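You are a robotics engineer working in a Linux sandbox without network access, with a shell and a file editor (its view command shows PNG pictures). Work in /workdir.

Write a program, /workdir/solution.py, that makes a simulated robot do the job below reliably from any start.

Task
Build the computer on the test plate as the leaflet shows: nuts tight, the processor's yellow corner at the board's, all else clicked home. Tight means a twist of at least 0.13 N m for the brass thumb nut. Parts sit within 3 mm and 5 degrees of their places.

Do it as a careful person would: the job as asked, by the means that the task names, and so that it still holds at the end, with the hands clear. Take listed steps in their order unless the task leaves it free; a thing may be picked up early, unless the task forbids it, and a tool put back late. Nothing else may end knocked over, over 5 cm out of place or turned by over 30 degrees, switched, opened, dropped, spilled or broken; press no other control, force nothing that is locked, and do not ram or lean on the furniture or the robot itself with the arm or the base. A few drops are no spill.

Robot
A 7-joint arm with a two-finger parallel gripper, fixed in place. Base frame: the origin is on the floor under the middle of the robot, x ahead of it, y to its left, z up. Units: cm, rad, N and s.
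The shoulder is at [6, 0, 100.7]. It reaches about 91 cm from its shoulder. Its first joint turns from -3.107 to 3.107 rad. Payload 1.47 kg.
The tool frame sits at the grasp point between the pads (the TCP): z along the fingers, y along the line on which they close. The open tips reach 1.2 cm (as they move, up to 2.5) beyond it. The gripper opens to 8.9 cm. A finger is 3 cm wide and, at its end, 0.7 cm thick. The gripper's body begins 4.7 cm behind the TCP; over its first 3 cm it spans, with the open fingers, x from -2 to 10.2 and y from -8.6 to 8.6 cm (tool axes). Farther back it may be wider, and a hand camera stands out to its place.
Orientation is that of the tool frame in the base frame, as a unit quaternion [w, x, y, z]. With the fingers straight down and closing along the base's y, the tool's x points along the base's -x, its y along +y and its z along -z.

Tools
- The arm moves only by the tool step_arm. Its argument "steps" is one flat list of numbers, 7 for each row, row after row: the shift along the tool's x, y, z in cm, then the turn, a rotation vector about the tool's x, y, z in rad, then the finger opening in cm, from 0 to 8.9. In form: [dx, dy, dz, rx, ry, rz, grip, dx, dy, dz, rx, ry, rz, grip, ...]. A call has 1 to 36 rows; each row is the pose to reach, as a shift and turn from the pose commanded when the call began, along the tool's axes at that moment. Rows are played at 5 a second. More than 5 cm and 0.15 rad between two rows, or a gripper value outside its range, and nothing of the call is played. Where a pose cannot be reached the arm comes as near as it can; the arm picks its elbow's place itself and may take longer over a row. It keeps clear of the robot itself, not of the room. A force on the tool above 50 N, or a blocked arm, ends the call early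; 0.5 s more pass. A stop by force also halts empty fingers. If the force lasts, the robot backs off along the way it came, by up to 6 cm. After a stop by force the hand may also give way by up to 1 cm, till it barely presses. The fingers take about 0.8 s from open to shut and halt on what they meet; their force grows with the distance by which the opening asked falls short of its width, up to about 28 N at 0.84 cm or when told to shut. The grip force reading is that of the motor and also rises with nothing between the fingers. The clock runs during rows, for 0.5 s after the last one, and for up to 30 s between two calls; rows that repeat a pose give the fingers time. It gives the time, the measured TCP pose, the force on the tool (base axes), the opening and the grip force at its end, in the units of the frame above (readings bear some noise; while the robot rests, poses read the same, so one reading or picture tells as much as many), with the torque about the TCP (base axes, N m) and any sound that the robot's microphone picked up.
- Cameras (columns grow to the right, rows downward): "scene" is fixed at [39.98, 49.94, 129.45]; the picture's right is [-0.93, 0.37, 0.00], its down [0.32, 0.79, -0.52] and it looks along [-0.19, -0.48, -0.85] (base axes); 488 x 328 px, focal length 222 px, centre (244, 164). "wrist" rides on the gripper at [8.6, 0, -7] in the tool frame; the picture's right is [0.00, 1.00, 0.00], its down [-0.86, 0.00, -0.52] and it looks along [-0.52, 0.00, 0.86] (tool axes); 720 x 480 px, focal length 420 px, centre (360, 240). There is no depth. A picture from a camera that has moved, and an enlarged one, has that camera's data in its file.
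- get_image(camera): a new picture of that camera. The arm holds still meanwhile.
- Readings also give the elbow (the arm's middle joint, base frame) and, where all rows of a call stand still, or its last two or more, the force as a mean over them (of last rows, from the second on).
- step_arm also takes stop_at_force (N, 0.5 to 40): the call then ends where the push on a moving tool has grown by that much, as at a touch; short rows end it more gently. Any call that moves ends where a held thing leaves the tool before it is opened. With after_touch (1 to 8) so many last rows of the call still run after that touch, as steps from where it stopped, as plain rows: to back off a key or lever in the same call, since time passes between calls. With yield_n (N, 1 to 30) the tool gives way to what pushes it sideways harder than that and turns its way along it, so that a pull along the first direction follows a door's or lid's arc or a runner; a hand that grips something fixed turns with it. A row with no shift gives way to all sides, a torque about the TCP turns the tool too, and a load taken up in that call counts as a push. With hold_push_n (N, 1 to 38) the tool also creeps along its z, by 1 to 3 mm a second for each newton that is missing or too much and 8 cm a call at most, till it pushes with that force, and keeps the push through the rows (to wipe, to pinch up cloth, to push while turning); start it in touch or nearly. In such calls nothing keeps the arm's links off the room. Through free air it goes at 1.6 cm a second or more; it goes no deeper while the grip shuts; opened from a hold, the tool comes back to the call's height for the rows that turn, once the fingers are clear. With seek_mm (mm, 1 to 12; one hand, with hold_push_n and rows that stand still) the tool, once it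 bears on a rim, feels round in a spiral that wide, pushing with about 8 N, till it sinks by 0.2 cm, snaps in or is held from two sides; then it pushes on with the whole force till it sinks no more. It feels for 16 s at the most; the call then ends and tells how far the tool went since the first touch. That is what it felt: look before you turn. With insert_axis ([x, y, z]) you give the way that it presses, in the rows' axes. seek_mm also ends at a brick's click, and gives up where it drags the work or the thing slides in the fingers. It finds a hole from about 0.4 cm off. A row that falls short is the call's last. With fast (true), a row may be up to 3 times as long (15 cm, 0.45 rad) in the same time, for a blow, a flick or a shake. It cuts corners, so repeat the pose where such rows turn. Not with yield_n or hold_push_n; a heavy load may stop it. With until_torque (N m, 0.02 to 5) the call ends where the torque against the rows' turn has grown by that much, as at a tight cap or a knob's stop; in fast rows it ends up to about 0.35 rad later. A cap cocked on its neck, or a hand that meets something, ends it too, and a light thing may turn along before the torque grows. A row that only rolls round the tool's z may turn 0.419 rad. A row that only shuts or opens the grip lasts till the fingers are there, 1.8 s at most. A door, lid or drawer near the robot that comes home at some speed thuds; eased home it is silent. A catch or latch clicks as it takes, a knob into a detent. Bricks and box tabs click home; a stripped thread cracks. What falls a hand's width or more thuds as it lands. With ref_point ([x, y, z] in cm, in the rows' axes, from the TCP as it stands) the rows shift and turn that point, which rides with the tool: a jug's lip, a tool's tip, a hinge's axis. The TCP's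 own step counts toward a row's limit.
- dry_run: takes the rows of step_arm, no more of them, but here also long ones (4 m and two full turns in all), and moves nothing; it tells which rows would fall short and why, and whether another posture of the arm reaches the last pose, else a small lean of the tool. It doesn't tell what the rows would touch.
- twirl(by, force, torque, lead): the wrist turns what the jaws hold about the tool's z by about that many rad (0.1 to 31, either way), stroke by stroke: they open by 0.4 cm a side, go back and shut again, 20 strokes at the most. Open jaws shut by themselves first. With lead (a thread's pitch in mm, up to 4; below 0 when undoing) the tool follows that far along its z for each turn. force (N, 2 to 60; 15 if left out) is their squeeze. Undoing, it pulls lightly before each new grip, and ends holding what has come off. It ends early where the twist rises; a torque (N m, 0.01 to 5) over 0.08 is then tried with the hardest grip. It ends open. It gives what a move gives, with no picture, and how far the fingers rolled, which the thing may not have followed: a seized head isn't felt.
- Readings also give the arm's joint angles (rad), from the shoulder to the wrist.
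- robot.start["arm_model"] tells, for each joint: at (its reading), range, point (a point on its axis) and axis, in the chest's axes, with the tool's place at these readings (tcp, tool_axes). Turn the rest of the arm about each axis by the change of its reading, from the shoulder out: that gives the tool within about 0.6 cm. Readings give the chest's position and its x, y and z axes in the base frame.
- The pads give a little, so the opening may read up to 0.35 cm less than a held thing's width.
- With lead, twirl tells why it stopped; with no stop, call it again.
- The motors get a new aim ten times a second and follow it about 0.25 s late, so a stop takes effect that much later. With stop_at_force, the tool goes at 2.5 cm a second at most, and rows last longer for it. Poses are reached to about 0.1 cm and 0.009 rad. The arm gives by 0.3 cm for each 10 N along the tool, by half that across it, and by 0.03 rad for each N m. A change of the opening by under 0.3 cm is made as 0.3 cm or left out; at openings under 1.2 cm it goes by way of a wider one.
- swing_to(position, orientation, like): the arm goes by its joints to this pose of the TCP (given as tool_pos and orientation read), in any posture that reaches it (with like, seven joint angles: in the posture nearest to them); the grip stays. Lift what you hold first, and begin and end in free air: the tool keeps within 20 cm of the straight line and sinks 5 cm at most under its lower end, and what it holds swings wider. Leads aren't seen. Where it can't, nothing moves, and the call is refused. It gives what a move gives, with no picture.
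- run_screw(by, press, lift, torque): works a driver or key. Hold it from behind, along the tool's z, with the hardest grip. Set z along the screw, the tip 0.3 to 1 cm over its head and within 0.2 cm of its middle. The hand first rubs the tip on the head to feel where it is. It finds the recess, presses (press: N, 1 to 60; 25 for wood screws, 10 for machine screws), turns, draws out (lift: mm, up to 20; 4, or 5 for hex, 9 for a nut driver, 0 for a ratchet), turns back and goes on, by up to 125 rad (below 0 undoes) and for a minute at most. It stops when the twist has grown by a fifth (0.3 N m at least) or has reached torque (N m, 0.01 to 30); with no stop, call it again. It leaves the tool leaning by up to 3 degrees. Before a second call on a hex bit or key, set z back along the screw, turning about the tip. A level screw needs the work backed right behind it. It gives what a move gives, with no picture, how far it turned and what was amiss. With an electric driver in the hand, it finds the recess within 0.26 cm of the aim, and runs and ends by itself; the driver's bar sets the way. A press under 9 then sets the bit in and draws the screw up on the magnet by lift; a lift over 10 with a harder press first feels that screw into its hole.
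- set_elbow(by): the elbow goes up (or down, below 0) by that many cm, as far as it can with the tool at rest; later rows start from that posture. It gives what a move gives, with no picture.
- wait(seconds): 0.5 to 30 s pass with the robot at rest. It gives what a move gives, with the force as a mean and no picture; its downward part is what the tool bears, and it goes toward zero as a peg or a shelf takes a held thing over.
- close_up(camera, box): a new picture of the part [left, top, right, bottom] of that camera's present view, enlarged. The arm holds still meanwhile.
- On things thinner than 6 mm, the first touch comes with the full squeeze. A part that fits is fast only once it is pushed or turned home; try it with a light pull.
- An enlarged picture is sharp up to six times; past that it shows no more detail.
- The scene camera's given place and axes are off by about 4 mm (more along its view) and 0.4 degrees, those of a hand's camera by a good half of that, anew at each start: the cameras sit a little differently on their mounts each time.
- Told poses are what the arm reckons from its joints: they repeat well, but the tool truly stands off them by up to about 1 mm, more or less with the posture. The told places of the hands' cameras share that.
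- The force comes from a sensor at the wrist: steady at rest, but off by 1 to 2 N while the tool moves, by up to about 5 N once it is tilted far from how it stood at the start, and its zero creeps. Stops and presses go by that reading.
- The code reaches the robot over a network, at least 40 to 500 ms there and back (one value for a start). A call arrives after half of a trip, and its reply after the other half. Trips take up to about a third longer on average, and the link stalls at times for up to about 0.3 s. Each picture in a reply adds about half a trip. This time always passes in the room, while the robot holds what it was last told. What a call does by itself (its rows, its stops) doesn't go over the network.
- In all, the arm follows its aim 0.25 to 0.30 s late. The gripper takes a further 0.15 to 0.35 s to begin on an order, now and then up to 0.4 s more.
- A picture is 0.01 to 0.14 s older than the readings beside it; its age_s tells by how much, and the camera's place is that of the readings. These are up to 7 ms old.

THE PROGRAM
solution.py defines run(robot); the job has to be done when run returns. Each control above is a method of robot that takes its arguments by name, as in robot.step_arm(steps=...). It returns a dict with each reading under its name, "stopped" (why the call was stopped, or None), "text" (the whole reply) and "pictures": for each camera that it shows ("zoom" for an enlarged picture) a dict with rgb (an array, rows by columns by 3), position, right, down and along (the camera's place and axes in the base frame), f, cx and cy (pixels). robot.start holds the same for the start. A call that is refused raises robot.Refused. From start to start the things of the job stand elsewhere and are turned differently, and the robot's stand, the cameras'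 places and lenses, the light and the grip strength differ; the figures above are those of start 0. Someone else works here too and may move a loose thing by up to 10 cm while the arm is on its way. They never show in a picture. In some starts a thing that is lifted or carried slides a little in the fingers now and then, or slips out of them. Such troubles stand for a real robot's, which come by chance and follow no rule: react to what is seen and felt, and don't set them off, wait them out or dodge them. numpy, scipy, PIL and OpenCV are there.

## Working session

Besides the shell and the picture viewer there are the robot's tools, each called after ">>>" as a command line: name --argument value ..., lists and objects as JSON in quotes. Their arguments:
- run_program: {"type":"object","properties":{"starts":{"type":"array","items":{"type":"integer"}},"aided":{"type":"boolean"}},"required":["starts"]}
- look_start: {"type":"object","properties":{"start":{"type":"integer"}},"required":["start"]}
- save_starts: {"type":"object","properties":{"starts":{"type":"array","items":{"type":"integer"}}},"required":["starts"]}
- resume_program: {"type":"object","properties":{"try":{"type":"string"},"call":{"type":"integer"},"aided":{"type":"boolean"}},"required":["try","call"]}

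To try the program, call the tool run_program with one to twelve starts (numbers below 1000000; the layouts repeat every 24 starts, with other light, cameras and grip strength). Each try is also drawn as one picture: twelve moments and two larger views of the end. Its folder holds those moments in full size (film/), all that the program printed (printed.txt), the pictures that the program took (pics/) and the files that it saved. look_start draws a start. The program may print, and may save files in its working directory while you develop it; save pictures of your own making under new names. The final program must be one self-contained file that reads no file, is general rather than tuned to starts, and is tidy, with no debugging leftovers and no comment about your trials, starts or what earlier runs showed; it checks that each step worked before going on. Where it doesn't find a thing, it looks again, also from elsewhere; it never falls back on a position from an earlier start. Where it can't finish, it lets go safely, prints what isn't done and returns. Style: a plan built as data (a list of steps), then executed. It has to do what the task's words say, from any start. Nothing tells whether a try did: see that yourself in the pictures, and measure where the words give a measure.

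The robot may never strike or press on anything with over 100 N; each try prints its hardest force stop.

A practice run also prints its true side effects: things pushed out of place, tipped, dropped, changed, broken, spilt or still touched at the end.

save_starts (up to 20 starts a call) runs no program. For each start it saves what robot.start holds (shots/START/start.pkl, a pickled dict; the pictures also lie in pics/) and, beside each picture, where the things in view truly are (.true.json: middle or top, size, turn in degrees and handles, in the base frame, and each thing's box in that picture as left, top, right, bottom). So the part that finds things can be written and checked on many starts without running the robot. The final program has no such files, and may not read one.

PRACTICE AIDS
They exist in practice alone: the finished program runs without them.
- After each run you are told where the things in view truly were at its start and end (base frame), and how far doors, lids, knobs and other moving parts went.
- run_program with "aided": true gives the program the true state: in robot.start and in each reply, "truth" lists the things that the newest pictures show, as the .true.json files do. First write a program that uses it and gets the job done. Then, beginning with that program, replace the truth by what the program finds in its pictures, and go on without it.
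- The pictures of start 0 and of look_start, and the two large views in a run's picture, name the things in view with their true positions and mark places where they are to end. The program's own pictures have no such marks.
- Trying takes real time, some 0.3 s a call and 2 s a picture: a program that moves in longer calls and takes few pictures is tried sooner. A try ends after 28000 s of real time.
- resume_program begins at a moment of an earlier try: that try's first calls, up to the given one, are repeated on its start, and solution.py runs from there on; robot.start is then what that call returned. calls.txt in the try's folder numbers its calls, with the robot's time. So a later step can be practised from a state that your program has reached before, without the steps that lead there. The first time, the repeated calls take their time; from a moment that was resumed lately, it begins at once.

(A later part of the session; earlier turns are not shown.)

```bash
cd /workdir/dev; cat src/30_vision.py
```

```text
# ------------------------------------------------------------------ the hand

PAD = 1.45  # half the width of a finger
CAMERA = pose((8.53, 0, -7.03), np.array([[0, 1, 0], [-0.8558, 0, -0.5173], [-0.5173, 0, 0.8558]]).T)


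def tip_reach(gap):
    """How far beyond the TCP the fingertips are at this opening."""
    return np.interp(gap, [0, 1.2, 2, 3, 4, 5.5, 7, 8.9], [2.42, 2.51, 2.51, 2.47, 2.38, 2.18, 1.83, 1.19])


def finger_blocks(gap, opened=None):
    """The blocks that the fingers fill, or sweep between two openings, in the tool's frame."""
    tip, outer = tip_reach(gap), (opened or gap) / 2
    sections = [(PAD, 0.73, 0, 1.85), (PAD, 1.3, 1.85, 3.9), (1.1, 2.2, 3.9, 5.5), (1.1, 3.6, 5.5, 7.2)]
    return [((-half, side * gap / 2, tip - end), (half, side * (outer + thickness), tip - start))
            for half, thickness, start, end in sections for side in (-1, 1)]


# ------------------------------------------------------------------ vision

# How firmly a pose is known before a fit: cm along, then rad about, three axes.
LYING = (2, 2, 0.02, 0.002, 0.002, 0.3)
LEANING = (2, 2, 0.4, 0.15, 0.15, 0.3)
FREE_HEIGHT = (2, 2, 3, 0.002, 0.002, 0.3)


class View:
    """One wrist picture. All views share the error of the camera's mount."""

    def __init__(self, picture, tcp, gap, mount):
        axes = Rotation.from_matrix(np.transpose([picture["right"], picture["down"], picture["along"]])).as_matrix()
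        self.tool = pose(tcp, axes @ CAMERA[:3, :3].T)
        self.told, self.mount = self.tool @ CAMERA, mount
        self.f, self.middle = picture["f"], np.array([picture["cx"], picture["cy"]]) - 0.5
        self.rgb, self.layers = picture["rgb"], {}
        self.smooth = np.float16(cv2.GaussianBlur(self.rgb.astype(np.float32), (0, 0), 0.7))
        self.clear = np.pad(np.ones(np.subtract(self.rgb.shape[:2], 8), np.uint8), 4)
        for block in finger_blocks(gap):
            outline = cv2.convexHull(self.project(place(self.tool, corners(*block)))[0].astype(np.int32))
            cv2.fillConvexPoly(self.clear, outline, 0)
            cv2.polylines(self.clear, [outline], True, 0, 8)

    @property
    def camera(self):
        return self.told @ self.mount

    def project(self, points):
        local = place(inverse(self.camera), points)
        depth = np.maximum(local[..., 2], 0.5)
        return self.f * local[..., :2] / depth[..., None] + self.middle, depth

    def on_level(self, pixel, level):
        camera = self.camera
        ray = camera[:3, :3] @ np.r_[(pixel - self.middle) / self.f, 1]
        return camera[:3, 3] + ray * (level - camera[2, 3]) / min(ray[2], -0.05)

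    def index(self, pixels):
        """Row and column of the nearest pixels; the picture's border is never clear."""
        rounded = np.clip(np.rint(pixels), 0, np.subtract(self.clear.shape[::-1], 1)).astype(int)
        return rounded[..., 1], rounded[..., 0]

    def shows(self, thing):
        return self.clear[self.index(self.project(place(thing.pose, thing.shape.outline))[0])].any()

    def channels(self, blur=0.7):
        """The channels that cues refer to, blurred by so many pixels; much blurred ones at half the size."""
        if blur not in self.layers:
            stride = 1 + (blur > 2)
            red, green, blue = cv2.split(cv2.GaussianBlur(self.rgb.astype(np.float32), (0, 0), blur)[::stride, ::stride])
            total = red + green + blue + 30
            hues = [2 * (red - green) / total, 2 * (2 * green - red - blue) / total,
                    1.5 * (red + green - 2 * blue) / total]
            self.layers[blur] = np.float16(cv2.merge([0.45 * np.log(total), *hues, -np.hypot(hues[1], hues[2])]))
        return self.layers[blur]

    def values(self, pixels, blur):
        """The channels at these pixels, blurred by about so much, and whether the pixels are in the clear."""
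        layer = self.channels(0.7 * 2 ** max(0, round(np.log2(blur / 0.7))))
        (rows, columns), stride = self.index(pixels), round(len(self.clear) / len(layer))
        return np.float32(layer[rows // stride, columns // stride]), self.clear[rows, columns]

    def outline(self, shape, frame, others=None, limit=None):
        """The shape's outline from here: points, pixels, inward normals in the picture, cues."""
        eye = self.camera[:3, 3]
        edges = shape.edges
        sight = place(inverse(frame), eye) - edges[:, :3]
        keep = ((edges[:, 6:9] * sight).sum(1) > 0) != ((edges[:, 9:12] * sight).sum(1) > 0)
        edges, sight = edges[keep], sight[keep]
        if limit and len(edges) > limit:
            chosen = np.linspace(0, len(edges) - 1, limit).astype(int)
            edges, sight = edges[chosen], sight[chosen]
        across = unit(np.cross(edges[:, 3:6], sight))
        across *= np.sign((across * edges[:, 12:15]).sum(1, keepdims=True))
        points = place(frame, edges[:, :3] + edges[:, 20:] * (edges[:, 12:15] - across))
        pixels = self.project(points)[0]
        along = unit(self.project(points + 0.01 * edges[:, 3:6] @ frame[:3, :3].T)[0] - pixels)
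        normals = along[:, ::-1] * (1, -1)
        inner = self.project(points + 0.01 * across @ frame[:3, :3].T)[0] - pixels
        normals *= np.sign((inner * normals).sum(1, keepdims=True))
        seen = np.ones(len(points), bool)
        if others is not None:
            seen = (self.clear[self.index(pixels)] > 0) & ~hidden(points, eye, shape.cores, frame)
            for other in others:
                seen[seen] = ~hidden(points[seen], eye, other.shape.hulls, other.pose)
        return points[seen], pixels[seen], normals[seen], edges[seen, 15:20]

    def match(self, thing, others, reach):
        """Looks for each outline point's edge within reach: first by its cue, then finely by colour."""
        points, pixels, normals, cues = self.outline(thing.shape, thing.pose, others)
        if len(points) == 0:
            return points, pixels, normals, np.zeros(0)
        span = max(3, int(reach * self.f / np.median(self.project(points)[1])))
        steps = np.arange(-span - 4, span + 5)
        probes = [(pixels + aside * normals[:, ::-1] * (1, -1))[:, None] + steps[:, None] * normals[:, None]
                  for aside in (-1.5, 0, 1.5)]
        cue_slopes, colour_slopes = (np.gradient(np.mean([sampled(layer, probe) for probe in probes], axis=0), axis=1)
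                                     for layer in (self.channels(), self.smooth))
        slopes = np.einsum("nsc,nc->ns", cue_slopes, cues)
        best = 4 + (slopes * np.exp(-0.5 * (steps / span) ** 2))[:, 4:-4].argmax(axis=1)
        each = np.arange(len(best))
        found = (slopes[each, best] > 0.018) & (abs(steps[best]) < span)
        around = colour_slopes[each[:, None], best[:, None] + np.arange(-3, 4)]
        slopes = np.einsum("nsc,nc->ns", around, around[:, 2:5].sum(axis=1))
        top = 1 + slopes[:, 1:-1].argmax(axis=1)
        before, peak, after = (slopes[each, top + k] for k in (-1, 0, 1))
        share = np.clip(0.5 * (before - after) / np.minimum(before - 2 * peak + after, -1e-9), -0.5, 0.5)
        return points, pixels, normals, np.where(found, steps[best] + top - 3 + share, np.nan)

    def blobs(self, mark, level):
        """Points at this height where the picture has a patch of about the mark's colour and size."""
        scale = self.f / (self.camera[2, 3] - level)
        shrink = max(1.0, mark.width * scale / 8)
        layer = np.float32(self.channels()) @ np.float32(mark.cue)
        layer = cv2.resize(np.where(self.clear, layer, np.percentile(layer, 25)), None, fx=1 / shrink, fy=1 / shrink,
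                           interpolation=cv2.INTER_AREA)
        width = mark.width * scale / shrink
        contrast = cv2.GaussianBlur(layer, (0, 0), width / 6) - cv2.GaussianBlur(layer, (0, 0), width * 1.2)
        found = []
        for threshold in (0.4, 0.2, 0.1):
            patches = (contrast > threshold) & (layer > mark.least)
            _, _, stats, centres = cv2.connectedComponentsWithStats(patches.astype(np.uint8))
            for area, centre in zip(stats[1:, 4] * (shrink / scale) ** 2, (centres[1:] + 0.5) * shrink - 0.5):
                point = self.on_level(centre, level)
                if (0.3 < area / mark.area < 2.5 and self.clear[self.index(centre)]
                        and all(np.linalg.norm(point - other) > mark.width / 3 for other in found)):
                    found.append(point)
        return found


def sampled(layer, pixels):
    """The layer's values between its pixels."""
    pixels = np.clip(pixels, 0, np.subtract(layer.shape[1::-1], 1.001))
    (x, y), (right, down) = np.moveaxis(pixels.astype(int), -1, 0), np.moveaxis(pixels % 1, -1, 0)[..., None]
    return ((layer[y, x] * (1 - right) + layer[y, x + 1] * right) * (1 - down)
            + (layer[y + 1, x] * (1 - right) + layer[y + 1, x + 1] * right) * down)


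def hidden(points, eye, blocks, frame):
    """Which points these blocks, given by their limits in a frame, hide from the eye."""
    back = inverse(frame)
    local = place(back, points)[:, None, None]
    ray = place(back, eye) - local
    crossings = (np.array(blocks) - local) / np.where(abs(ray) < 1e-9, 1e-9, ray)
    enter, leave = crossings.min(axis=2).max(axis=2), crossings.max(axis=2).min(axis=2)
    return ((leave > np.maximum(enter, 0.002)) & (enter < 1)).any(axis=1)


def contrast(shape, frame, views, step, shifts=np.zeros((1, 3))):
    """How much contrast an outline has, from -1 to 1, with the pose moved by each of the shifts."""
    pivot = place(frame, shape.mark.centre)
    total, count, most = 0, 0, 1
    for view in views:
        _, pixels, normals, cues = view.outline(shape, frame, limit=160)
        middle, depth = view.project(pivot)
        probe = max(1.5, 0.8 * step * view.f / depth)
        moved = pixels + (view.project(pivot + shifts)[0] - middle)[:, None]
        (inner, inner_seen), (outer, outer_seen) = (view.values(moved + side * probe * normals, probe / 2.5)
                                                    for side in (1, -1))
        seen = inner_seen & outer_seen
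        total = total + (np.clip(np.einsum("snc,nc->sn", inner - outer, cues) / 0.25, -1, 1) * seen).sum(axis=1)
        count, most = count + seen.sum(axis=1), max(most, len(pixels))
    return total / np.maximum(count, 0.6 * most)


def search(shape, frame, views, step, turns, shifts):
    """Of all these turns and shifts of a pose, the one whose outline has the most contrast: (score, pose)."""
    frames = [turned(frame, turn, place(frame, shape.mark.centre)) for turn in turns]
    scores = np.array([contrast(shape, trial, views, step, shifts) for trial in frames])
    turn, shift = np.unravel_index(scores.argmax(), scores.shape)
    return scores.max(), pose(shifts[shift]) @ frames[turn]


def sweep(shape, frame, views, span, swing, step):
    """Searches by sliding a pose on its level and turning it about the vertical."""
    line = np.arange(-round(span / step), round(span / step) + 1) * step
    if shape.symmetry > 1 and abs(frame[2, 2]) > 0.9:
        swing = 0 if shape.symmetry == ROUND else min(swing, np.pi / shape.symmetry)
    yaws = swing * (2 * spaced(2 * swing * shape.radius, step) - 1)
    return search(shape, frame, views, step, np.outer(yaws, Z), np.array(list(product(line, line, [0]))))


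def tumble(shape, frame, views):
    """Searches by tipping a pose about each of its axes in turn while moving it every way."""
    halves, counts = np.ptp(shape.outline, axis=0) / 2, np.arange(-2, 3)
    levers = np.sqrt((halves ** 2).sum() - halves ** 2)
    for step, axis in product(coarse_step(shape) * np.array([1, 1, 0.7, 0.4]), np.argsort(levers)):
        turns = np.outer(counts * step / levers[axis], frame[:3, axis])
        frame = search(shape, frame, views, step, turns, step * np.array(list(product(counts, repeat=3))))[1]
    return frame


def fit(things, views, doubts, reach, others=(), axes=np.eye(3), calibrate=False):
    """Refines the things' poses, and if asked the camera's mount, on the edges in the views.

    Gives for each thing the share of its outline in sight that lies on an edge."""
    size = 6 * len(things) + 6
    frame = np.kron(np.eye(2), axes)
    prior = np.zeros((size, size))
    for k, doubt in enumerate(doubts):
        prior[6 * k:6 * k + 6, 6 * k:6 * k + 6] = frame @ np.diag(np.power(doubt, -2.0)) @ frame.T
    prior[-6:, -6:] = np.diag((np.array([0.2, 0.2, 0.4, 0.004, 0.004, 0.004]) * (calibrate or 1e-5)) ** -2.0)
    moved = np.zeros(size)
    for reach in reach * np.array([1, 0.7, 0.5, 0.3, 0.2, 0.1]):
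        rows, errors, weights, scales, shares = [], [], [], [], []
        for k, thing in enumerate(things):
            near = [other for other in {*things, *others} - {thing}
                    if np.linalg.norm(other.centre - thing.centre) < other.shape.radius + thing.shape.radius + 3]
            fitting, in_sight = 0, 0
            for view in views:
                points, pixels, normals, offsets = view.match(thing, near, reach)
                in_sight += len(points)
                good = np.isfinite(offsets)
                points, pixels, normals, offsets = points[good], pixels[good], normals[good], offsets[good]
                camera, pixel_size = view.camera, view.project(points)[1] / view.f
                fitting += (abs(offsets) < np.maximum(1.2, 0.06 / pixel_size)).sum()
                local = np.c_[normals, -(normals * (pixels - view.middle)).sum(axis=1) / view.f]
                slope = local @ camera[:3, :3].T
                row = np.zeros((len(points), size))
                row[:, 6 * k:6 * k + 6] = np.c_[slope, np.cross(points - thing.centre, slope)]
                row[:, -6:] = -np.c_[local, np.cross(place(inverse(camera), points), local)]
                noise = np.maximum(0.025, 0.6 * pixel_size)
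                rows.append(row)
                errors.append(offsets * pixel_size)
                weights.append(min(1, 20 / max(len(points), 1)) / noise ** 2)
                scales.append(np.maximum(noise * 1.3, reach / 2))
            shares.append(fitting / max(in_sight, 12))
        rows, errors, weights, scales = map(np.concatenate, (rows, errors, weights, scales))
        step = np.zeros(size)
        for _ in range(4):
            robust = weights / (1 + ((errors - rows @ step) / scales) ** 2) ** 2
            step = np.linalg.solve(rows.T @ (rows * robust[:, None]) + prior, rows.T @ (errors * robust) - prior @ moved)
        moved += step
        frames = [pose(change[:3]) @ turned(thing.pose, change[3:], thing.centre)
                  for thing, change in zip(things, step.reshape(-1, 6))]
        for thing, frame in zip(things, frames):
            thing.pose = frame
        if calibrate:
            views[0].mount[:] = views[0].mount @ pose(step[-6:-3]) @ spin(step[-3:])
    return shares


def coarse_step(shape):
    return np.clip(shape.radius / 14, 0.2, 1.0)


def refine(thing, views, doubt, others):
    """Fits a thing that is nearly in place. Gives how well it fits, up to 1."""
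    step = coarse_step(thing.shape)
    share = fit([thing], views, [doubt], max(step / 2, 0.2), others)[0]
    return (share + contrast(thing.shape, thing.pose, views, step / 2.5)[0]) / 2


def track(thing, views, span, swing, doubt=LYING, others=()):
    """Finds a thing near where it is thought to be. Gives how well it fits there."""
    step = coarse_step(thing.shape)
    frame = sweep(thing.shape, thing.pose, views, span, swing, step)[1]
    thing.pose = sweep(thing.shape, frame, views, step, 1.5 * step / thing.shape.radius, step / 2.5)[1]
    return refine(thing, views, doubt, others)


def detect(shape, up, views, level, levels, others, doubt):
    """All places where the views may show this shape with this side up, as (quality, thing).

    levels(point) are the heights of what a thing there might lie on; level is a typical one."""
    step, rest, guesses = coarse_step(shape), shape.resting(up), []
    mark = place(rest, shape.mark.centre)
    for view in views:
        for blob in view.blobs(shape.mark, level + mark[2]):
            for height in levels(blob):
                point = view.on_level(view.project(blob)[0], height + mark[2])
                guesses.append(sweep(shape, pose(point - mark) @ rest, [view], 4 * step, np.pi, step))
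    found = []
    for score, frame in best_first(guesses):
        if score < 0.2 or len(found) == 16:
            break
        if not any(np.less(apart(frame, twin.pose), (0.6, 0.4)).all() for _, twin in found):
            thing = Thing("", shape, frame)
            found.append((track(thing, [view for view in views if view.shows(thing)], 2 * step, 0.1, doubt, others), thing))
    return found


def best_first(hits):
    return sorted(hits, key=lambda hit: -hit[0])


def distinct(hits):
    """The best hit of each place."""
    kept = []
    for quality, thing in best_first(hits):
        if all(np.linalg.norm(thing.centre - other.centre) > thing.shape.mark.width for _, other in kept):
            kept.append((quality, thing))
    return kept


def shows_plus(cell, views):
    """Whether the upper face of the coin cell has the thin dark cross in its middle."""
    depths = []
    for view in views:
        middle, depth = view.project(place(cell.pose, (0, 0, 0.32 * (cell.pose[2, 2] > 0))))
        lightness, size = np.float32(view.channels()[..., 0]), 2 * round(0.13 * view.f / depth) + 1
        grooves = cv2.morphologyEx(lightness, cv2.MORPH_BLACKHAT, np.ones((size, size), np.uint8))
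        depths.append(cv2.getRectSubPix(grooves, (2 * size, 2 * size), middle.tolist()).mean())
    trace('plus', np.array(depths) * 100)
    return np.median(depths) > 0.015
```

```bash
cd /workdir/dev; cat src/40_arm.py src/50_planning.py
```

```text
# ------------------------------------------------------------------ the arm

SHOULDER = np.array([6, 0, 100.7])
UPPER_ARM, FOREARM, REACH = 29.77, 35.96, 64.8
WRIST, CRANK = 24.68, 7.6             # from the TCP back along the tool's axis, and from there aside to the wrist
GIVE_ALONG, GIVE_ACROSS = 0.03, 0.015  # cm for each newton


class Trouble(Exception):
    """Something did not go as planned."""


def hand(heading, tilt=0.0):
    """The fingers down and the camera toward the heading; then the fingers tilted that way."""
    return at(yaw=heading) @ spin(-Y * tilt) @ spin(X * np.pi)


def bearing(points):
    offsets = np.asarray(points) - SHOULDER
    return np.arctan2(offsets[..., 1], offsets[..., 0])


def stretch(tools):
    """How far the arm has to stretch for these tool poses."""
    axes = tools[..., :3, 2]
    wrists = tools[..., :3, 3] - WRIST * axes - SHOULDER
    along = (wrists * axes).sum(axis=-1)
    return np.hypot(np.linalg.norm(wrists - along[..., None] * axes, axis=-1) - CRANK, along)


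def to_polar(tools):
    """Radius, bearing, height, lean (two components) and roll of tool poses, seen from the shoulder."""
    x, z, position = tools[..., :3, 0], tools[..., :3, 2], tools[..., :3, 3]
    turn = bearing(position)
    level_x = x + x[..., 2:] / (1 - z[..., 2:] + 1e-9) * (z - Z)
    lean, toward = np.arccos(np.clip(-z[..., 2], -1, 1)), np.arctan2(z[..., 1], z[..., 0]) - turn
    return np.stack([np.linalg.norm((position - SHOULDER)[..., :2], axis=-1), turn, position[..., 2],
                     lean * np.sin(toward), -lean * np.cos(toward),
                     wrap(np.arctan2(level_x[..., 1], level_x[..., 0]) - turn)], axis=-1)


def from_polar(rows):
    radius, turn, height, lean_x, lean_y, roll = np.transpose(rows)
    tools = np.tile(np.eye(4), (len(rows), 1, 1))
    turns = [np.outer(turn, Z), np.outer(lean_x, X) + np.outer(lean_y, Y), np.outer(roll, Z), X * np.pi]
    first, second, third, last = (Rotation.from_rotvec(vectors).as_matrix() for vectors in turns)
    tools[:, :3, :3] = first @ second @ third @ last
    tools[:, :3, 3] = np.c_[SHOULDER[0] + radius * np.cos(turn), radius * np.sin(turn), height]
    return tools


def strain(tools):
    """How awkward these tool poses are for the arm; infinite where it cannot take them."""
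    lean_x, lean_y, roll = np.moveaxis(to_polar(tools), -1, 0)[3:]
    lean, reach = np.hypot(lean_x, lean_y), stretch(tools)
    cost = (0.15 * np.maximum(reach - 61, 0) ** 2 + 0.1 * np.maximum(26 - reach, 0) ** 2
            + 0.1 * roll ** 2 + 4 * lean ** 2 + 10 * lean_x ** 2)
    return np.where((19 < reach) & (reach < REACH) & (lean < 1.05) & (abs(roll) < 2.8 - 0.6 * lean), cost, np.inf)


def posture(tool):
    """Joint angles close to those that reach a tool pose with the elbow straight over the arm."""
    _, turn, _, _, lean_y, roll = to_polar(tool)
    x, y, z = tool[:3, 3] - WRIST * tool[:3, 2] - SHOULDER
    out, up = np.hypot(x, y) - CRANK * np.cos(lean_y), z + CRANK * np.sin(lean_y)
    bend = np.arccos(min(1, (out ** 2 + up ** 2 - UPPER_ARM ** 2 - FOREARM ** 2) / (2 * UPPER_ARM * FOREARM)))
    shoulder = np.arctan2(out, up) - np.arctan2(FOREARM * np.sin(bend), UPPER_ARM + FOREARM * np.cos(bend)) - 0.18
    elbow, heading = bend + 0.39, np.arctan2(y, x)
    return [heading, shoulder, 0, elbow, 0, np.pi - shoulder - elbow + lean_y, heading - turn - roll]


def pulled_in(tool):
    """The tool pose, moved toward the shoulder until it is in easy reach."""
    while stretch(tool) > REACH - 0.7:
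        tool = pose(0.3 * unit((SHOULDER - tool[:3, 3]) * (1, 1, 0))) @ tool
    return tool


class Arm:
    """The robot's controls, in terms of tool poses."""

    def __init__(self, robot):
        self.robot, self.snaps = robot, 0
        self.read(robot.start, np.eye(4))
        self.grip = min(self.gap, 8.9)

    def read(self, reply, aim):
        """Takes the readings, and the pose commanded as far as they bear it out."""
        self.pose = pose(reply["tool_pos"], Rotation.from_quat(np.roll(reply["orientation"], -1)).as_matrix())
        self.gap, self.joints, self.stopped = reply["finger_gap"], reply["joint angles"], reply.get("stopped")
        self.force = np.array(reply.get("mean force", reply["ft_force"]))
        self.torque = np.array(reply["wrist_torque"])
        self.snaps += sum(line.count("snap") + line.count("click")
                          for line in reply.get("text", "").splitlines() if line.startswith("heard"))
        distance, angle = apart(aim, self.pose)
        self.aim = aim if distance < 0.15 and angle < 0.012 and not self.stopped else self.pose

    @property
    def askew(self):
        """Whether the elbow or the wrist has drifted out of the arm's upright plane."""
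        return abs(self.joints[2]) > 0.6 or abs(self.joints[4]) > 1

    @property
    def polar(self):
        row = to_polar(self.aim)
        row[5] = wrap(row[5] + self.joints[6]) - self.joints[6]
        return row

    def play(self, tools, **options):
        """Goes through these tool poses, one a row, unless something stops the arm."""
        for first in range(0, len(tools), 30):
            rows = tools[first:first + 30]
            steps = [np.r_[shift[:3, 3], turn_of(shift), self.grip] for shift in inverse(self.aim) @ rows]
            self.read(self.robot.step_arm(steps=np.ravel(steps).tolist(), **options), rows[-1])
            if not self.stopped and apart(self.pose, rows[-1])[0] > 1.5:
                self.stopped = "it fell short"
            if self.stopped:
                return

    def must_arrive(self):
        if self.stopped:
            raise Trouble(f"the arm was stopped on its way: {self.stopped}")

    def follow(self, path, pace):
        """Moves along rows of polar coordinates, at so many cm a row, easing in and out."""
        tools = from_polar(path)
        lengths = [max(distance / pace, angle / min(0.13, pace / 25))
                   for distance, angle in map(apart, tools[:-1], tools[1:])]
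        progress = np.cumsum([0, *lengths])
        if progress[-1] > 0.01:
            speeds = np.ones(int(progress[-1]) + 3)
            speeds[[0, -1]], speeds[[1, -2]] = 0.3, 0.7
            marks = np.cumsum(speeds) / speeds.sum() * progress[-1]
            self.play(from_polar(np.transpose([np.interp(marks, progress, column) for column in path.T])))
            self.must_arrive()

    def swing(self, tool):
        """Goes to a pose by the joints, which brings the elbow back over the arm; tells whether it could."""
        try:
            self.read(self.robot.swing_to(
                position=tool[:3, 3].tolist(), like=posture(tool),
                orientation=np.roll(Rotation.from_matrix(tool[:3, :3]).as_quat(), 1).tolist()), tool)
        except self.robot.Refused as refusal:
            trace('REFUSED', refusal)
            return False
        self.must_arrive()
        return True

    def line(self, goal, pace):
        """Poses on the straight way to a pose near by."""
        distance, angle = apart(self.aim, goal)
        start, turn = self.aim, turn_of(goal @ inverse(self.aim))
        return [pose(share * (goal - start)[:3, 3]) @ turned(start, share * turn, start[:3, 3])
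                for share in [*spaced(max(distance / pace, angle / 0.08), 1)[1:], 1]]

    def glide(self, goal, pace=1.0):
        self.play(self.line(goal, pace))
        self.must_arrive()

    def probe(self, shift, force, pace=0.15):
        """Moves by this shift at the most; tells whether a push of this force stopped it."""
        self.play(self.line(pose(shift) @ self.aim, pace), stop_at_force=force)
        return bool(self.stopped)

    def rest(self, rows=2, **options):
        self.play([self.aim] * rows, **options)

        if opening != self.grip:
            self.grip = opening
            self.rest()

# ------------------------------------------------------------------ planning

MAP_ORIGIN, MAP_CELLS, MAP_SCALE = np.array([-10, -100]), (2000, 1300), 10
TILTS = np.radians([0, 4, 8, 12, 16, 20, 25, 30, 35, 40, 45, 50, 55, -5, -10, -20, -30, -35, -40])
POLAR_SCALE, SWING = (1, 55, 1, 20, 20, 12), 10  # cm for each polar unit; the length from which the arm swings
HANDLING = 5  # the cost of putting a part down once more to grasp it anew

# The tool's pose in the part's frame, the part's width there, the opening to come with,
# how far down the part the fingers reach, and a cost.
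Grasp = namedtuple("Grasp", "frame width opened depth cost")
# A grasp, the part's poses before and after, whether that is its goal, and how far it can be turned there.
Move = namedtuple("Move", "grasp source target final stroke")


def cells(points):
    """Columns and rows of these points in the maps of the bench."""
    return np.clip(np.rint((points[..., :2] - MAP_ORIGIN) * MAP_SCALE), 0, np.subtract(MAP_CELLS[::-1], 1)).astype(np.int32)


def read_map(layer, points):
    index = cells(np.asarray(points))
    return layer[index[..., 1], index[..., 0]]


def widened(layer, margin):
    size = 2 * round(margin * MAP_SCALE) + 1
    return cv2.dilate(layer, cv2.getStructuringElement(cv2.MORPH_ELLIPSE, (size, size)))


def skin(low, high, spacing):
    """A grid of points over the faces of a block."""
    shares = np.array(list(product(*(spaced(length, spacing) for length in np.subtract(high, low)))))
    return low + shares[(shares % 1 == 0).any(axis=1)] * np.subtract(high, low)


@lru_cache(None)
def hand_points(gap, opened):
    """Points on the fingertips, and on the rest of the hand, in the tool's frame."""
    blocks = finger_blocks(gap, opened)
    body = [((-2, -8.6, -7.7), (2, 8.6, -4.7)), ((2, -5, -10), (10.2, 5, -4.7)), ((-4.5, -4.5, -20), (4.5, 4.5, -9))]
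    return (np.vstack([skin(*block, 0.3 if k < 2 else 0.7) for k, block in enumerate(blocks[:4])]),
            np.vstack([skin(*block, 1.3 if k < 6 else 3) for k, block in enumerate(blocks[4:] + body)]))


def lowest_point(tool, gap):
    """The middle of the fingertips' lowest edge or face, from the TCP, in the base's axes."""
    side = -np.sign(tool[2, 0]) * min(1, abs(tool[2, 0]) / 0.15)
    point = tool[:3, :3] @ (PAD * side, 0, tip_reach(gap))
    return point - Z * PAD * abs(tool[2, 0]) * (1 - abs(side))


class Terrain:
    """How high things stand on the bench: those of the job, and whatever else is there."""

    def __init__(self, things, level, clutter):
        known = np.full(MAP_CELLS, level, np.float32)
        solids = [place(thing.pose, solid) for thing in things for solid in thing.shape.solids]
        for solid in sorted(solids, key=lambda points: points[:, 2].max()):
            cv2.fillConvexPoly(known, cv2.convexHull(cells(solid)), float(solid[:, 2].max()))
        self.fine, self.fat, self.clutter = widened(known, 0.1), widened(known, 0.6), level + clutter
        self.level, self.cruise = level, np.maximum(np.maximum(self.fat, level + 2), widened(self.clutter, 0.6))
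        self.wide = cv2.dilate(self.cruise, np.ones((4 * MAP_SCALE, 4 * MAP_SCALE), np.uint8))

    @staticmethod
    def clearance(layer, tools, points):
        moved = points @ tools[:, :3, :3].transpose(0, 2, 1) + tools[:, None, :3, 3]
        return (moved[..., 2] - read_map(layer, moved)).min(axis=1)

    def cost(self, tools, gap, opened):
        """How awkward and how cramped these poses are, as ends of a move straight down."""
        cost = np.maximum(strain(tools), strain(pose(2 * Z) @ tools))
        usable = np.isfinite(cost)
        tips, body = hand_points(gap, opened)
        tools = tools[usable]
        tight, roomy, body_room = (self.clearance(layer, tools, points) for layer, points in
                                   [(self.fine, tips), (self.fat, tips), (self.fat, body)])
        unknown = np.minimum(self.clearance(self.clutter, tools, tips), self.clearance(self.clutter, tools, body) - 1.5)
        cost[usable] += np.where((tight < -0.03) | (body_room < 0.2), np.inf,
                                 20 * np.clip(0.1 - roomy, 0, 0.1) + 2 * np.maximum(1.5 - body_room, 0) ** 2
                                 + 5 * np.maximum(-0.03 - unknown, 0))
        return cost

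    def best(self, tools, gap, preference=0):
        """The least costly of these tool poses."""
        cost = self.cost(np.array(tools), gap, gap) + preference
        if not np.isfinite(cost.min()):
            raise Trouble("there is no way to bring the hand there")
        return tools[cost.argmin()]

    def route(self, start, goal, points, least, swung):
        """A way between two polar poses for these points of the hand: up and in, across, out and down."""
        options = []
        for height, radius, upright in product((0, 7, 8.5, 10, 12, 15, 19, 24, 30), (np.inf, 66, 58, 50, 42), (1, 0.4, 0)):
            def leaving(end):
                top = max(end[2], self.level + max(height, least))
                return [end, np.r_[end[:2], end[2] + upright * (top - end[2]), end[3:]],
                        np.r_[min(end[0], radius), end[1], top, 0 if swung else end[3], end[4:]]]

            stations = np.array(leaving(start) + leaving(goal)[::-1])
            options.append((stations, np.linalg.norm(np.diff(stations, axis=0) * POLAR_SCALE, axis=1)))
        best = (np.inf, None)
        for stations, lengths in sorted(options, key=lambda option: option[1].sum()):
            if lengths.sum() >= best[0]:
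                break
            legs = [a + spaced(length + 0.01, 1.5)[:, None] * (b - a) for a, b, length in zip(stations, stations[1:], lengths)]
            way, cost = [np.vstack(legs[:2]), legs[2], np.vstack(legs[3:])], lengths.sum()
            for rows, layer in zip(way, (self.cruise, self.wide if swung else self.cruise, self.cruise)):
                tools = from_polar(rows)
                cost += (3 * (np.maximum(2.5 - self.clearance(layer, tools, points), 0) ** 2).sum()
                         + 100 * np.maximum(stretch(tools) - REACH + 0.2, 0).sum() + 20 * np.isinf(strain(tools)).sum())
            best = min(best, (cost, way), key=lambda option: option[0])
        return best[1]


@lru_cache(None)
def grasps_of(shape):
    """Every way to pinch one of the shape's holds from above, with the fingers tilted or not."""
    pad = np.array([(x, 0, -z) for x in np.linspace(-PAD, PAD, 30) for z in np.linspace(0, 2, 21)])
    cores, grasps = np.array(shape.cores), []
    approaches = [(hold, up) for hold in shape.holds for up in hold.sides]
    for (hold, up), side, tilt, lift in product(approaches, (1, -1), TILTS, (0, 0.15, 0.4)):
        closing, block = side * np.eye(3)[hold.axis], corners(hold.low, hold.high)
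        top, width = (block @ up).max(), np.ptp(block @ closing)
        depth = min(np.ptp(block @ up), 2) - lift
        if closing @ up or depth < 0.25 or (lift > 0.2 and depth < 0.7):
            continue
        forward = np.cross(up, closing)
        frame = pose(axes=np.array([forward, closing, -up]).T) @ spin(Y * tilt)
        points = place(frame, pad + Z * tip_reach(width))
        lowest = (points @ up).min()
        contact = points[points @ up <= lowest + depth].mean(axis=0)
        for shift in hold.shifts:
            offset = block.mean(axis=0) + shift * forward - contact
            grasp = pose(offset + up * (top - depth - lowest - offset @ up)) @ frame
            opened = max(width + 1, 1.8)
            fingers = place(grasp, hand_points(width + 0.05, opened)[0])[:, None, None]
            if not (np.sign(fingers - cores).sum(axis=2) == 0).all(axis=-1).any():
                grasps.append(Grasp(grasp, width, opened, depth, hold.cost + 3 * lift / depth + 0.3 * abs(shift)))
    return grasps


def grasp_costs(shape, frames, terrain):
    """The cost of each of the shape's grasps (columns) with the part at each of these poses (rows)."""
    return np.transpose([terrain.cost(np.array(frames) @ grasp.frame, grasp.width, grasp.opened) + grasp.cost / 2
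                         for grasp in grasps_of(shape)])


def strokes(table):
    """From the costs of grasps all round a nut: the cost and the angle of the best clockwise stroke from each."""
    worst = np.maximum.accumulate([np.roll(table, steps, axis=0) for steps in range(ROUND - 3)])
    costs = worst[1:] + 24 / np.arange(1, len(worst))[:, None, None]
    return costs.min(axis=0), (costs.argmin(axis=0) + 1) * 2 * np.pi / ROUND


def plan_move(part, goal, stops, terrain, failed):
    """The first move of the cheapest way to bring a part to its goal, by way of stops if need be.

    Grasps like those that have failed are shunned."""
    frames = np.array([part.shape.variants(frame) for frame in (part.pose, goal, *stops)])
    eased = np.concatenate([frames[:1], pose(0.15 * Z) @ frames[1:]])
    table = grasp_costs(part.shape, eased.reshape(-1, 4, 4), terrain).reshape(*frames.shape[:2], -1)
    grasps = np.array([grasp.frame for grasp in grasps_of(part.shape)])
    table[1] += 6 * (1 - grasps[:, 2, 2] ** 2)
    for grasp in failed:
        table += 0.5 * ((grasps[:, :3, :3] * grasp.frame[:3, :3]).sum(axis=(1, 2)) > 2.99)
    angles = np.zeros(table.shape)
    if part.shape is NUT:
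        table[1], angles[1] = strokes(table[1])
    costs = table.min(axis=1)
    moves = (costs[:, None] + costs).min(axis=2) + HANDLING
    ahead = np.where(np.arange(len(frames)) == 1, 0, np.inf)
    for _ in range(3):
        ahead = np.minimum(ahead, (moves + ahead).min(axis=1))
    there = 1 + (moves[0] + ahead)[1:].argmin()
    if not np.isfinite(moves[0, there] + ahead[there]):
        raise Trouble(f"there is no way to bring the {part.name} to its place")
    choice = (costs[0] + costs[there]).argmin()
    trace('plan', part.name, 'to', there - 1, 'cost', costs[0, choice], costs[there, choice], 'ahead', ahead[there], 'direct', moves[0, 1] - HANDLING)
    source, target = table[[0, there], :, choice].argmin(axis=1)
    return Move(grasps_of(part.shape)[choice], frames[0, source], frames[there, target], there == 1,
                angles[there, target, choice])
```

```bash
cd /workdir/dev; cat src/60_bench.py
```

```text
# ------------------------------------------------------------------ the bench

# Camera stations for a look over the whole bench: bearing in degrees, height, tilt of the hand.
SURVEY = ([(turn, 129, 0.71) for turn in (58, 34, 10, -14, -38)] + [(turn, 117, 0.35) for turn in (-30, -7, 16, 39)])
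LOOSE_PARTS = {**{f"{which} nut": NUT for which in ("first", "second", "third", "fourth")},
               "heat sink": SINK, "fan": FAN, "power module": MODULE}
KNOWN = (0.15, 0.15, 0.05, 0.002, 0.002, 0.01)  # doubt about a thing that has been seen from close by
SEEN, SURE = 0.42, 0.6  # the quality of fit at which a thing counts as seen, and as surely seen


class Bench:
    """What is known of the things on the bench, and the moves and looks that rest on it."""

    def __init__(self, arm):
        self.arm, self.things, self.mount = arm, {}, np.eye(4)
        self.fallen = {}  # for each thing that has been lost track of, poses in which it may be
        self.level = 74.0  # a bench's usual height, until it has been touched
        self.clutter = np.zeros(MAP_CELLS, np.float32)  # the height of what is not part of the job
        self.ground = np.ones(MAP_CELLS, bool)          # where a small part could lie

    def terrain(self, left_out=None):
        standing = [thing for thing in self.others(left_out) if thing.host is not self.arm]
        return Terrain(standing, self.level, self.clutter)

    def held(self):
        return [thing for thing in self.things.values() if thing.host is self.arm]

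    def travel(self, tool, grip=None):
        """Moves the hand, with what it holds, through free air."""
        arm = self.arm
        tips, body = hand_points(round(arm.gap, 1), round(max(arm.gap, grip or 0), 1))
        load = [place(thing.offset, skin(solid.min(axis=0), solid.max(axis=0), 1.5))
                for thing in self.held() for solid in thing.shape.solids[:4]]
        start, goal, askew, pace = arm.polar, to_polar(tool), arm.askew, 2 if load else 3.5
        swung = askew or np.linalg.norm(((goal - start) * POLAR_SCALE)[[0, 1, 5]]) > SWING
        up, across, down = self.terrain().route(start, goal, np.vstack([tips[::7], body[::2], *load]), 19 * askew, swung)
        arm.grip = arm.grip if grip is None else grip
        if swung:
            arm.follow(up, pace)
            swung = (askew or not arm.askew) and arm.swing(from_polar(across)[-1])
            arm.follow(down if swung else np.vstack([across, down]), pace)
        else:
            arm.follow(np.vstack([up, across, down]), pace)
        arm.rest(1)
        if np.linalg.norm(arm.pose[:3, 3] - tool[:3, 3]) > 1:
            raise Trouble("the arm did not get to where it was sent")

    def view(self):
        arm = self.arm
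        return View(arm.robot.get_image(camera="wrist")["pictures"]["wrist"], arm.pose[:3, 3], arm.gap, self.mount)

    def look_at(self, point, distance=22, roll=0.0, slant=0.0):
        """Takes a picture of a point from above or at a slant, where the shut fingers do not hide it."""
        tools, preference = [], []
        for tilt, extra in product((0, 0.15, 0.35, 0.55, 0.75, 0.9), np.arange(-6, 7) * 0.4):
            frame = hand(bearing(point) + roll + extra, tilt)
            tools.append(pose(point - place(frame @ CAMERA, distance * unit(Z - 0.15 * Y))) @ frame)
            preference.append(3 * extra ** 2 + 25 * (tilt + slant - 0.55) ** 2)
        self.travel(self.terrain().best(tools, 0, preference), grip=0)
        return self.view()

    def look_round(self, point, distance):
        return [self.look_at(point, distance, roll, slant) for roll, slant in ((-1.3, 0.5), (0, -0.1), (1.3, 0.5))]

    def survey(self):
        views = []
        for turn, height, tilt in SURVEY:
            frame = hand(np.radians(turn), tilt)
            station = SHOULDER * (1, 1, 0) + place(at(yaw=np.radians(turn)), (42, 0, height))
            self.travel(pose(station - place(frame, CAMERA[:3, 3])) @ frame, grip=0)
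            views.append(self.view())
        return views

    def come_over(self, point, height, frames=None):
        """Brings the tips of the shut fingers to this height over a point."""
        frames = frames or [hand(heading, tilt) for heading in np.arange(16) * np.pi / 8 for tilt in TILTS[:11]]
        tools = [pose(point + 0.3 * Z - lowest_point(frame, 0)) @ frame for frame in frames]
        tool = pose((height - 0.3) * Z) @ (self.terrain().best(tools, 0) if len(tools) > 1 else tools[0])
        self.travel(pulled_in(pose(1.5 * Z) @ tool), grip=0)
        self.arm.glide(tool)

    def feel(self, point, doubt, frames=None):
        """Touches a point from above; gives by how much it lies higher than was thought."""
        self.come_over(point, doubt, frames)
        if not self.arm.probe(-2 * doubt * Z, 2.5, pace=0.12):
            raise Trouble("the fingers touched nothing")
        self.arm.rest()
        error = self.arm.pose[2, 3] + lowest_point(self.arm.pose, 0)[2] - point[2]
        self.arm.glide(pose(Z) @ self.arm.aim)
        trace('feel', error)
        return error

    def explore(self):
        """Finds everything, the bench's height, and how the camera truly sits on the hand."""
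        views = self.survey()
        for name, shape in (("parts holder", STOCKED_HOLDER), ("test plate", PLATE), ("motherboard", BOARD)):
            views += self.pick_out({name: shape}, views)
        holder, plate, board = self.things.values()
        for name, (shape, pocket) in POCKETS.items():
            self.things[name] = Thing(name, shape, holder.pose @ pocket, holder)
        self.map_clutter(views)
        rise = self.feel(place(plate.pose, PLATE.feel), 2) + plate.pose[2, 3] - self.level
        self.level += rise
        for thing, height in ((holder, HOLDER_TOP), (plate, 0), (board, REST_LEVEL)):
            thing.pose = pose(Z * (self.level + height - thing.pose[2, 3])) @ thing.pose
        near = [self.look_at(place(holder.pose, (5, -3, 0)), distance, roll)
                for distance, roll in ((24, -2.4), (30, -1.4), (20, 0), (30, 1.4), (24, 2.4))]
        for reach in (0.6, 0.3):
            fit([holder], near, [LYING], reach, calibrate=True)
        trace('mount', self.mount[:3, 3], turn_of(self.mount) * 1000, 'level', self.level)
        fit([plate, board], views, [LYING, LYING], 0.5)
        holder.shape = HOLDER
        self.pick_out(LOOSE_PARTS, views + near)
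        self.map_clutter(views)
        show('survey', views[1], list(self.things.values()))
        show('near', views[6], [])

    def map_clutter(self, views):
        """Whatever hides the bench's own colour, and is no thing of the job, stands in the way."""
        plate, size = self.things["test plate"], MAP_CELLS[::-1]
        around = place(plate.pose, [(x, y, 0) for x in range(-13, 14) for y in (-12, 12)])
        samples = [view.values(view.project(around)[0], 1.4) for view in views]
        colour = np.median(np.vstack([values[clear > 0] for values, clear in samples]), axis=0)
        square = np.array([(x, y, self.level) for x in (30, 70) for y in (-20, 20)])
        bare, shown, pale, open_to_view = np.zeros((4, *MAP_CELLS), bool)
        for view in views:
            free, layer = np.ones_like(view.clear), np.float32(view.channels(1.4))
            for thing in self.things.values():
                for solid in thing.shape.solids:
                    outline = cv2.convexHull(view.project(place(thing.pose, solid))[0].astype(np.int32))
                    cv2.fillConvexPoly(free, outline, 0)
            free = view.clear * cv2.erode(free, np.ones((9, 9), np.uint8))
            alike = np.linalg.norm((layer - colour)[..., 1:4], axis=2) < 0.45 * np.linalg.norm(colour[1:4])
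            warp = cv2.getPerspectiveTransform(np.float32(view.project(square)[0]), np.float32(cells(square)))
            for total, mask in ((bare, free * alike), (shown, view.clear), (open_to_view, free),
                                (pale, free * (layer[..., 0] > colour[0] + 0.08))):
                total |= cv2.warpPerspective(mask, warp, size, flags=cv2.INTER_NEAREST) > 0
        other = cv2.morphologyEx(np.uint8(open_to_view & ~bare), cv2.MORPH_OPEN, np.ones((8, 8), np.uint8))
        large = cv2.morphologyEx(other | ~shown, cv2.MORPH_OPEN, np.ones((75, 75), np.uint8))
        tall = large & (cv2.blur(np.float32(pale | ~shown), (80, 80)) > 0.4)
        cv2.circle(tall, cells(SHOULDER).tolist(), 62 * MAP_SCALE, 0, -1)
        self.ground = large == 0
        self.clutter = np.maximum(np.float32(3.5) * other, 4 / MAP_SCALE * cv2.distanceTransform(tall, cv2.DIST_L2, 3))
        board = self.things["motherboard"]
        cv2.fillConvexPoly(self.clutter, cv2.convexHull(cells(place(board.pose, corners((-6, -6, 0), (6, 6, 0))))), 2.5)

    def supports(self, point):
        """The heights of what a small part might lie on at this point."""
        heights = [self.level] if read_map(self.ground, point) else []
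        for name in ("parts holder", "test plate", "motherboard"):
            slab = self.things[name].shape.solids[0]
            inside = (slab.max(axis=0) - abs(place(inverse(self.things[name].pose), point)))[:2].min()
            if inside > -2:
                heights = (heights if inside < 3 else []) + [place(self.things[name].pose, slab)[:, 2].max()]
        return heights

    def pick_out(self, wanted, views):
        """Finds the wanted things in the views, or in further ones, which it gives."""
        further = []
        for shape in dict.fromkeys(wanted.values()):
            names = [name for name in wanted if wanted[name] is shape]
            for attempt in range(3):
                hits = self.candidates(shape, shape.rests if attempt else shape.rests[:1], views + further)
                for quality, thing in distinct(hits)[:len(names) + 2]:
                    if names and quality < SURE:
                        further.append(self.look_at(thing.centre, 22 + shape.radius, 0.5 * attempt))
                        quality = self.refit(thing, further[-1:], 1)
                    trace('candidate', names[:1], quality, thing.pose)
                    if names and quality > (SEEN + SURE) / 2:
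                        thing.name = names.pop(0)
                        self.things[thing.name] = thing
                if not names:
                    break
                further += self.survey()
            else:
                raise Trouble(f"the {names[0]} was not found")
        return further

    def others(self, thing=None):
        return [other for other in self.things.values() if other is not thing and other.name not in self.fallen]

    def candidates(self, shape, rests, views, supports=None):
        """Where the views may show this shape, apart from the things already known."""
        known = self.others()
        height = {PLATE: 0, STOCKED_HOLDER: 0, BOARD: REST_LEVEL - 0.16}.get(shape)
        levels = (supports or self.supports) if height is None else lambda _: [self.level + height]
        return [(quality, thing) for up in rests
                for quality, thing in detect(shape, up, views, self.level + (height or 0), levels, known, self.doubt(shape))
                if quality > SEEN - 0.2
                and all(other.shape is not shape or np.linalg.norm(other.centre - thing.centre) > 1.5 for other in known)]

    def hypotheses(self, shape, views, hints, middle, reach):
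        """Poses around a point that a lost thing may have: near the hints, or lying any way up on anything."""
        terrain = self.terrain()

        def supports(point):
            heights = self.supports(point)
            top = max(read_map(terrain.fine, point), read_map(terrain.clutter, point))
            if top < self.level + 3.2 and all(abs(top - height) > 0.3 for height in heights):
                heights.append(top)
            return heights if np.linalg.norm((point - middle)[:2]) < reach else []

        hinted = [Thing("", shape, frame) for frame in hints]
        hits = [(track(thing, views, 1.2, 0.3, LYING, self.others()), thing) for thing in hinted]
        hits += self.candidates(shape, shape.rests, views, supports)
        return [hit for hit in best_first(hits) if hit[1].centre[2] > read_map(terrain.fine, hit[1].centre) - 0.7]

    def scrutinise(self, shape, views, hints, middle):
        """The pose, level or leaning, that fits close views of a lost thing best: (quality, thing)."""
        hits = self.hypotheses(shape, views, hints, middle, shape.radius + 1)[:5]
        for _, level in hits[:]:
            leaning = Thing("", shape, tumble(shape, level.pose, views))
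            hits.append((refine(leaning, views, LEANING, self.others()) - 0.04, leaning))
        trace('scrutinised', [(round(float(q), 2), brief(t.pose)) for q, t in hits])
        return best_first(hits)[:1]

    def search_for(self, thing):
        """Finds a thing that has fallen or been moved: around where it was, then all over the bench."""
        shape, hints, found = thing.shape, self.fallen[thing.name], []
        middle = np.r_[thing.centre[:2], read_map(self.terrain().fine, thing.centre) + 0.5]
        for distance in (24, 42, None, None):
            views = self.look_round(middle, distance + shape.radius) if distance else self.survey()
            for _, guess in distinct(self.hypotheses(shape, views, hints, middle, distance or np.inf))[:2]:
                views = self.look_round(guess.centre, 18 + shape.radius)
                for quality, best in self.scrutinise(shape, views, [guess.pose], guess.centre):
                    if shape is CELL and shows_plus(best, views) != (best.pose[2, 2] > 0):
                        best.pose = turned(best.pose, best.pose[:3, 0] * np.pi, best.centre)
                    stayed = any(apart(best.pose, frame)[0] < 1 for frame in hints)
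                    found = best_first(found + [(quality + 0.1 * stayed, best)])
                    show('found', views[1], [best], self.others())
                if found and found[0][0] > SURE:
                    return found[0][1].pose
        if not found or found[0][0] < (SEEN + SURE) / 2:
            raise Trouble(f"the {thing.name} was not found")
        return found[0][1].pose

    @staticmethod
    def doubt(shape):
        return LEANING if shape is MODULE else LYING

    def refit(self, thing, views, span, doubt=None):
        swing = np.pi if thing.shape is PROCESSOR else span / max(thing.shape.radius, 4)
        quality = track(thing, views, span, swing, doubt or self.doubt(thing.shape), self.others(thing))
        trace('refit', thing.name, quality)
        show('refit', views[-1], [thing], self.others(thing))
        return quality

    def confirm(self, thing, view):
        """Refines a thing's pose if the view shows it about where it was thought to be."""
        before = thing.pose
        share = fit([thing], [view], [KNOWN], 0.3, self.others(thing))[0]
        trace('confirm', thing.name, share, (thing.pose - before)[:3, 3])
        show('confirm', view, [thing], self.others(thing))
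        if share < 0.5:
            thing.pose = before
        return share >= 0.5

    def find(self, name):
        """Looks at a thing where it was last seen, and searches for it if it is not there."""
        thing = self.things[name]
        if name not in self.fallen:
            before, middle = thing.pose, place(thing.pose, thing.shape.outline.mean(axis=0))
            distance = 18 + thing.shape.radius
            views = self.look_round(middle, distance + 2) if thing.shape is MODULE else [self.look_at(middle, distance)]
            if self.refit(thing, views, 1.2) > SURE:
                return thing
            thing.pose, self.fallen[name] = before, [before]
        trace('LOST', name)
        thing.pose = self.search_for(thing)
        del self.fallen[name]
        show('FOUND', self.view(), [thing], self.others(thing))
        return thing

    def free_spots(self, near):
        """Two places in easy reach with bare bench around them."""
        terrain = self.terrain()
        free = self.ground & (self.clutter == 0) & (terrain.fat < self.level + 0.05)
        room = cv2.distanceTransform(np.uint8(free), cv2.DIST_L2, 3) / MAP_SCALE
        points = np.array([(x, y, self.level) for x in range(20, 80, 2) for y in range(-60, 60, 2)])
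        merit = (np.minimum(read_map(room, points), 7) - 0.12 * abs(np.linalg.norm(points[:, :2], axis=1) - 52)
                 - 0.03 * np.linalg.norm(points - near, axis=1) - 100 * (read_map(room, points) < 3.6))
        first = points[merit.argmax()]
        merit[np.linalg.norm(points - first, axis=1) < 10] -= 100
        return [spot for spot in (first, points[merit.argmax()]) if read_map(room, spot) >= 3.6]
```

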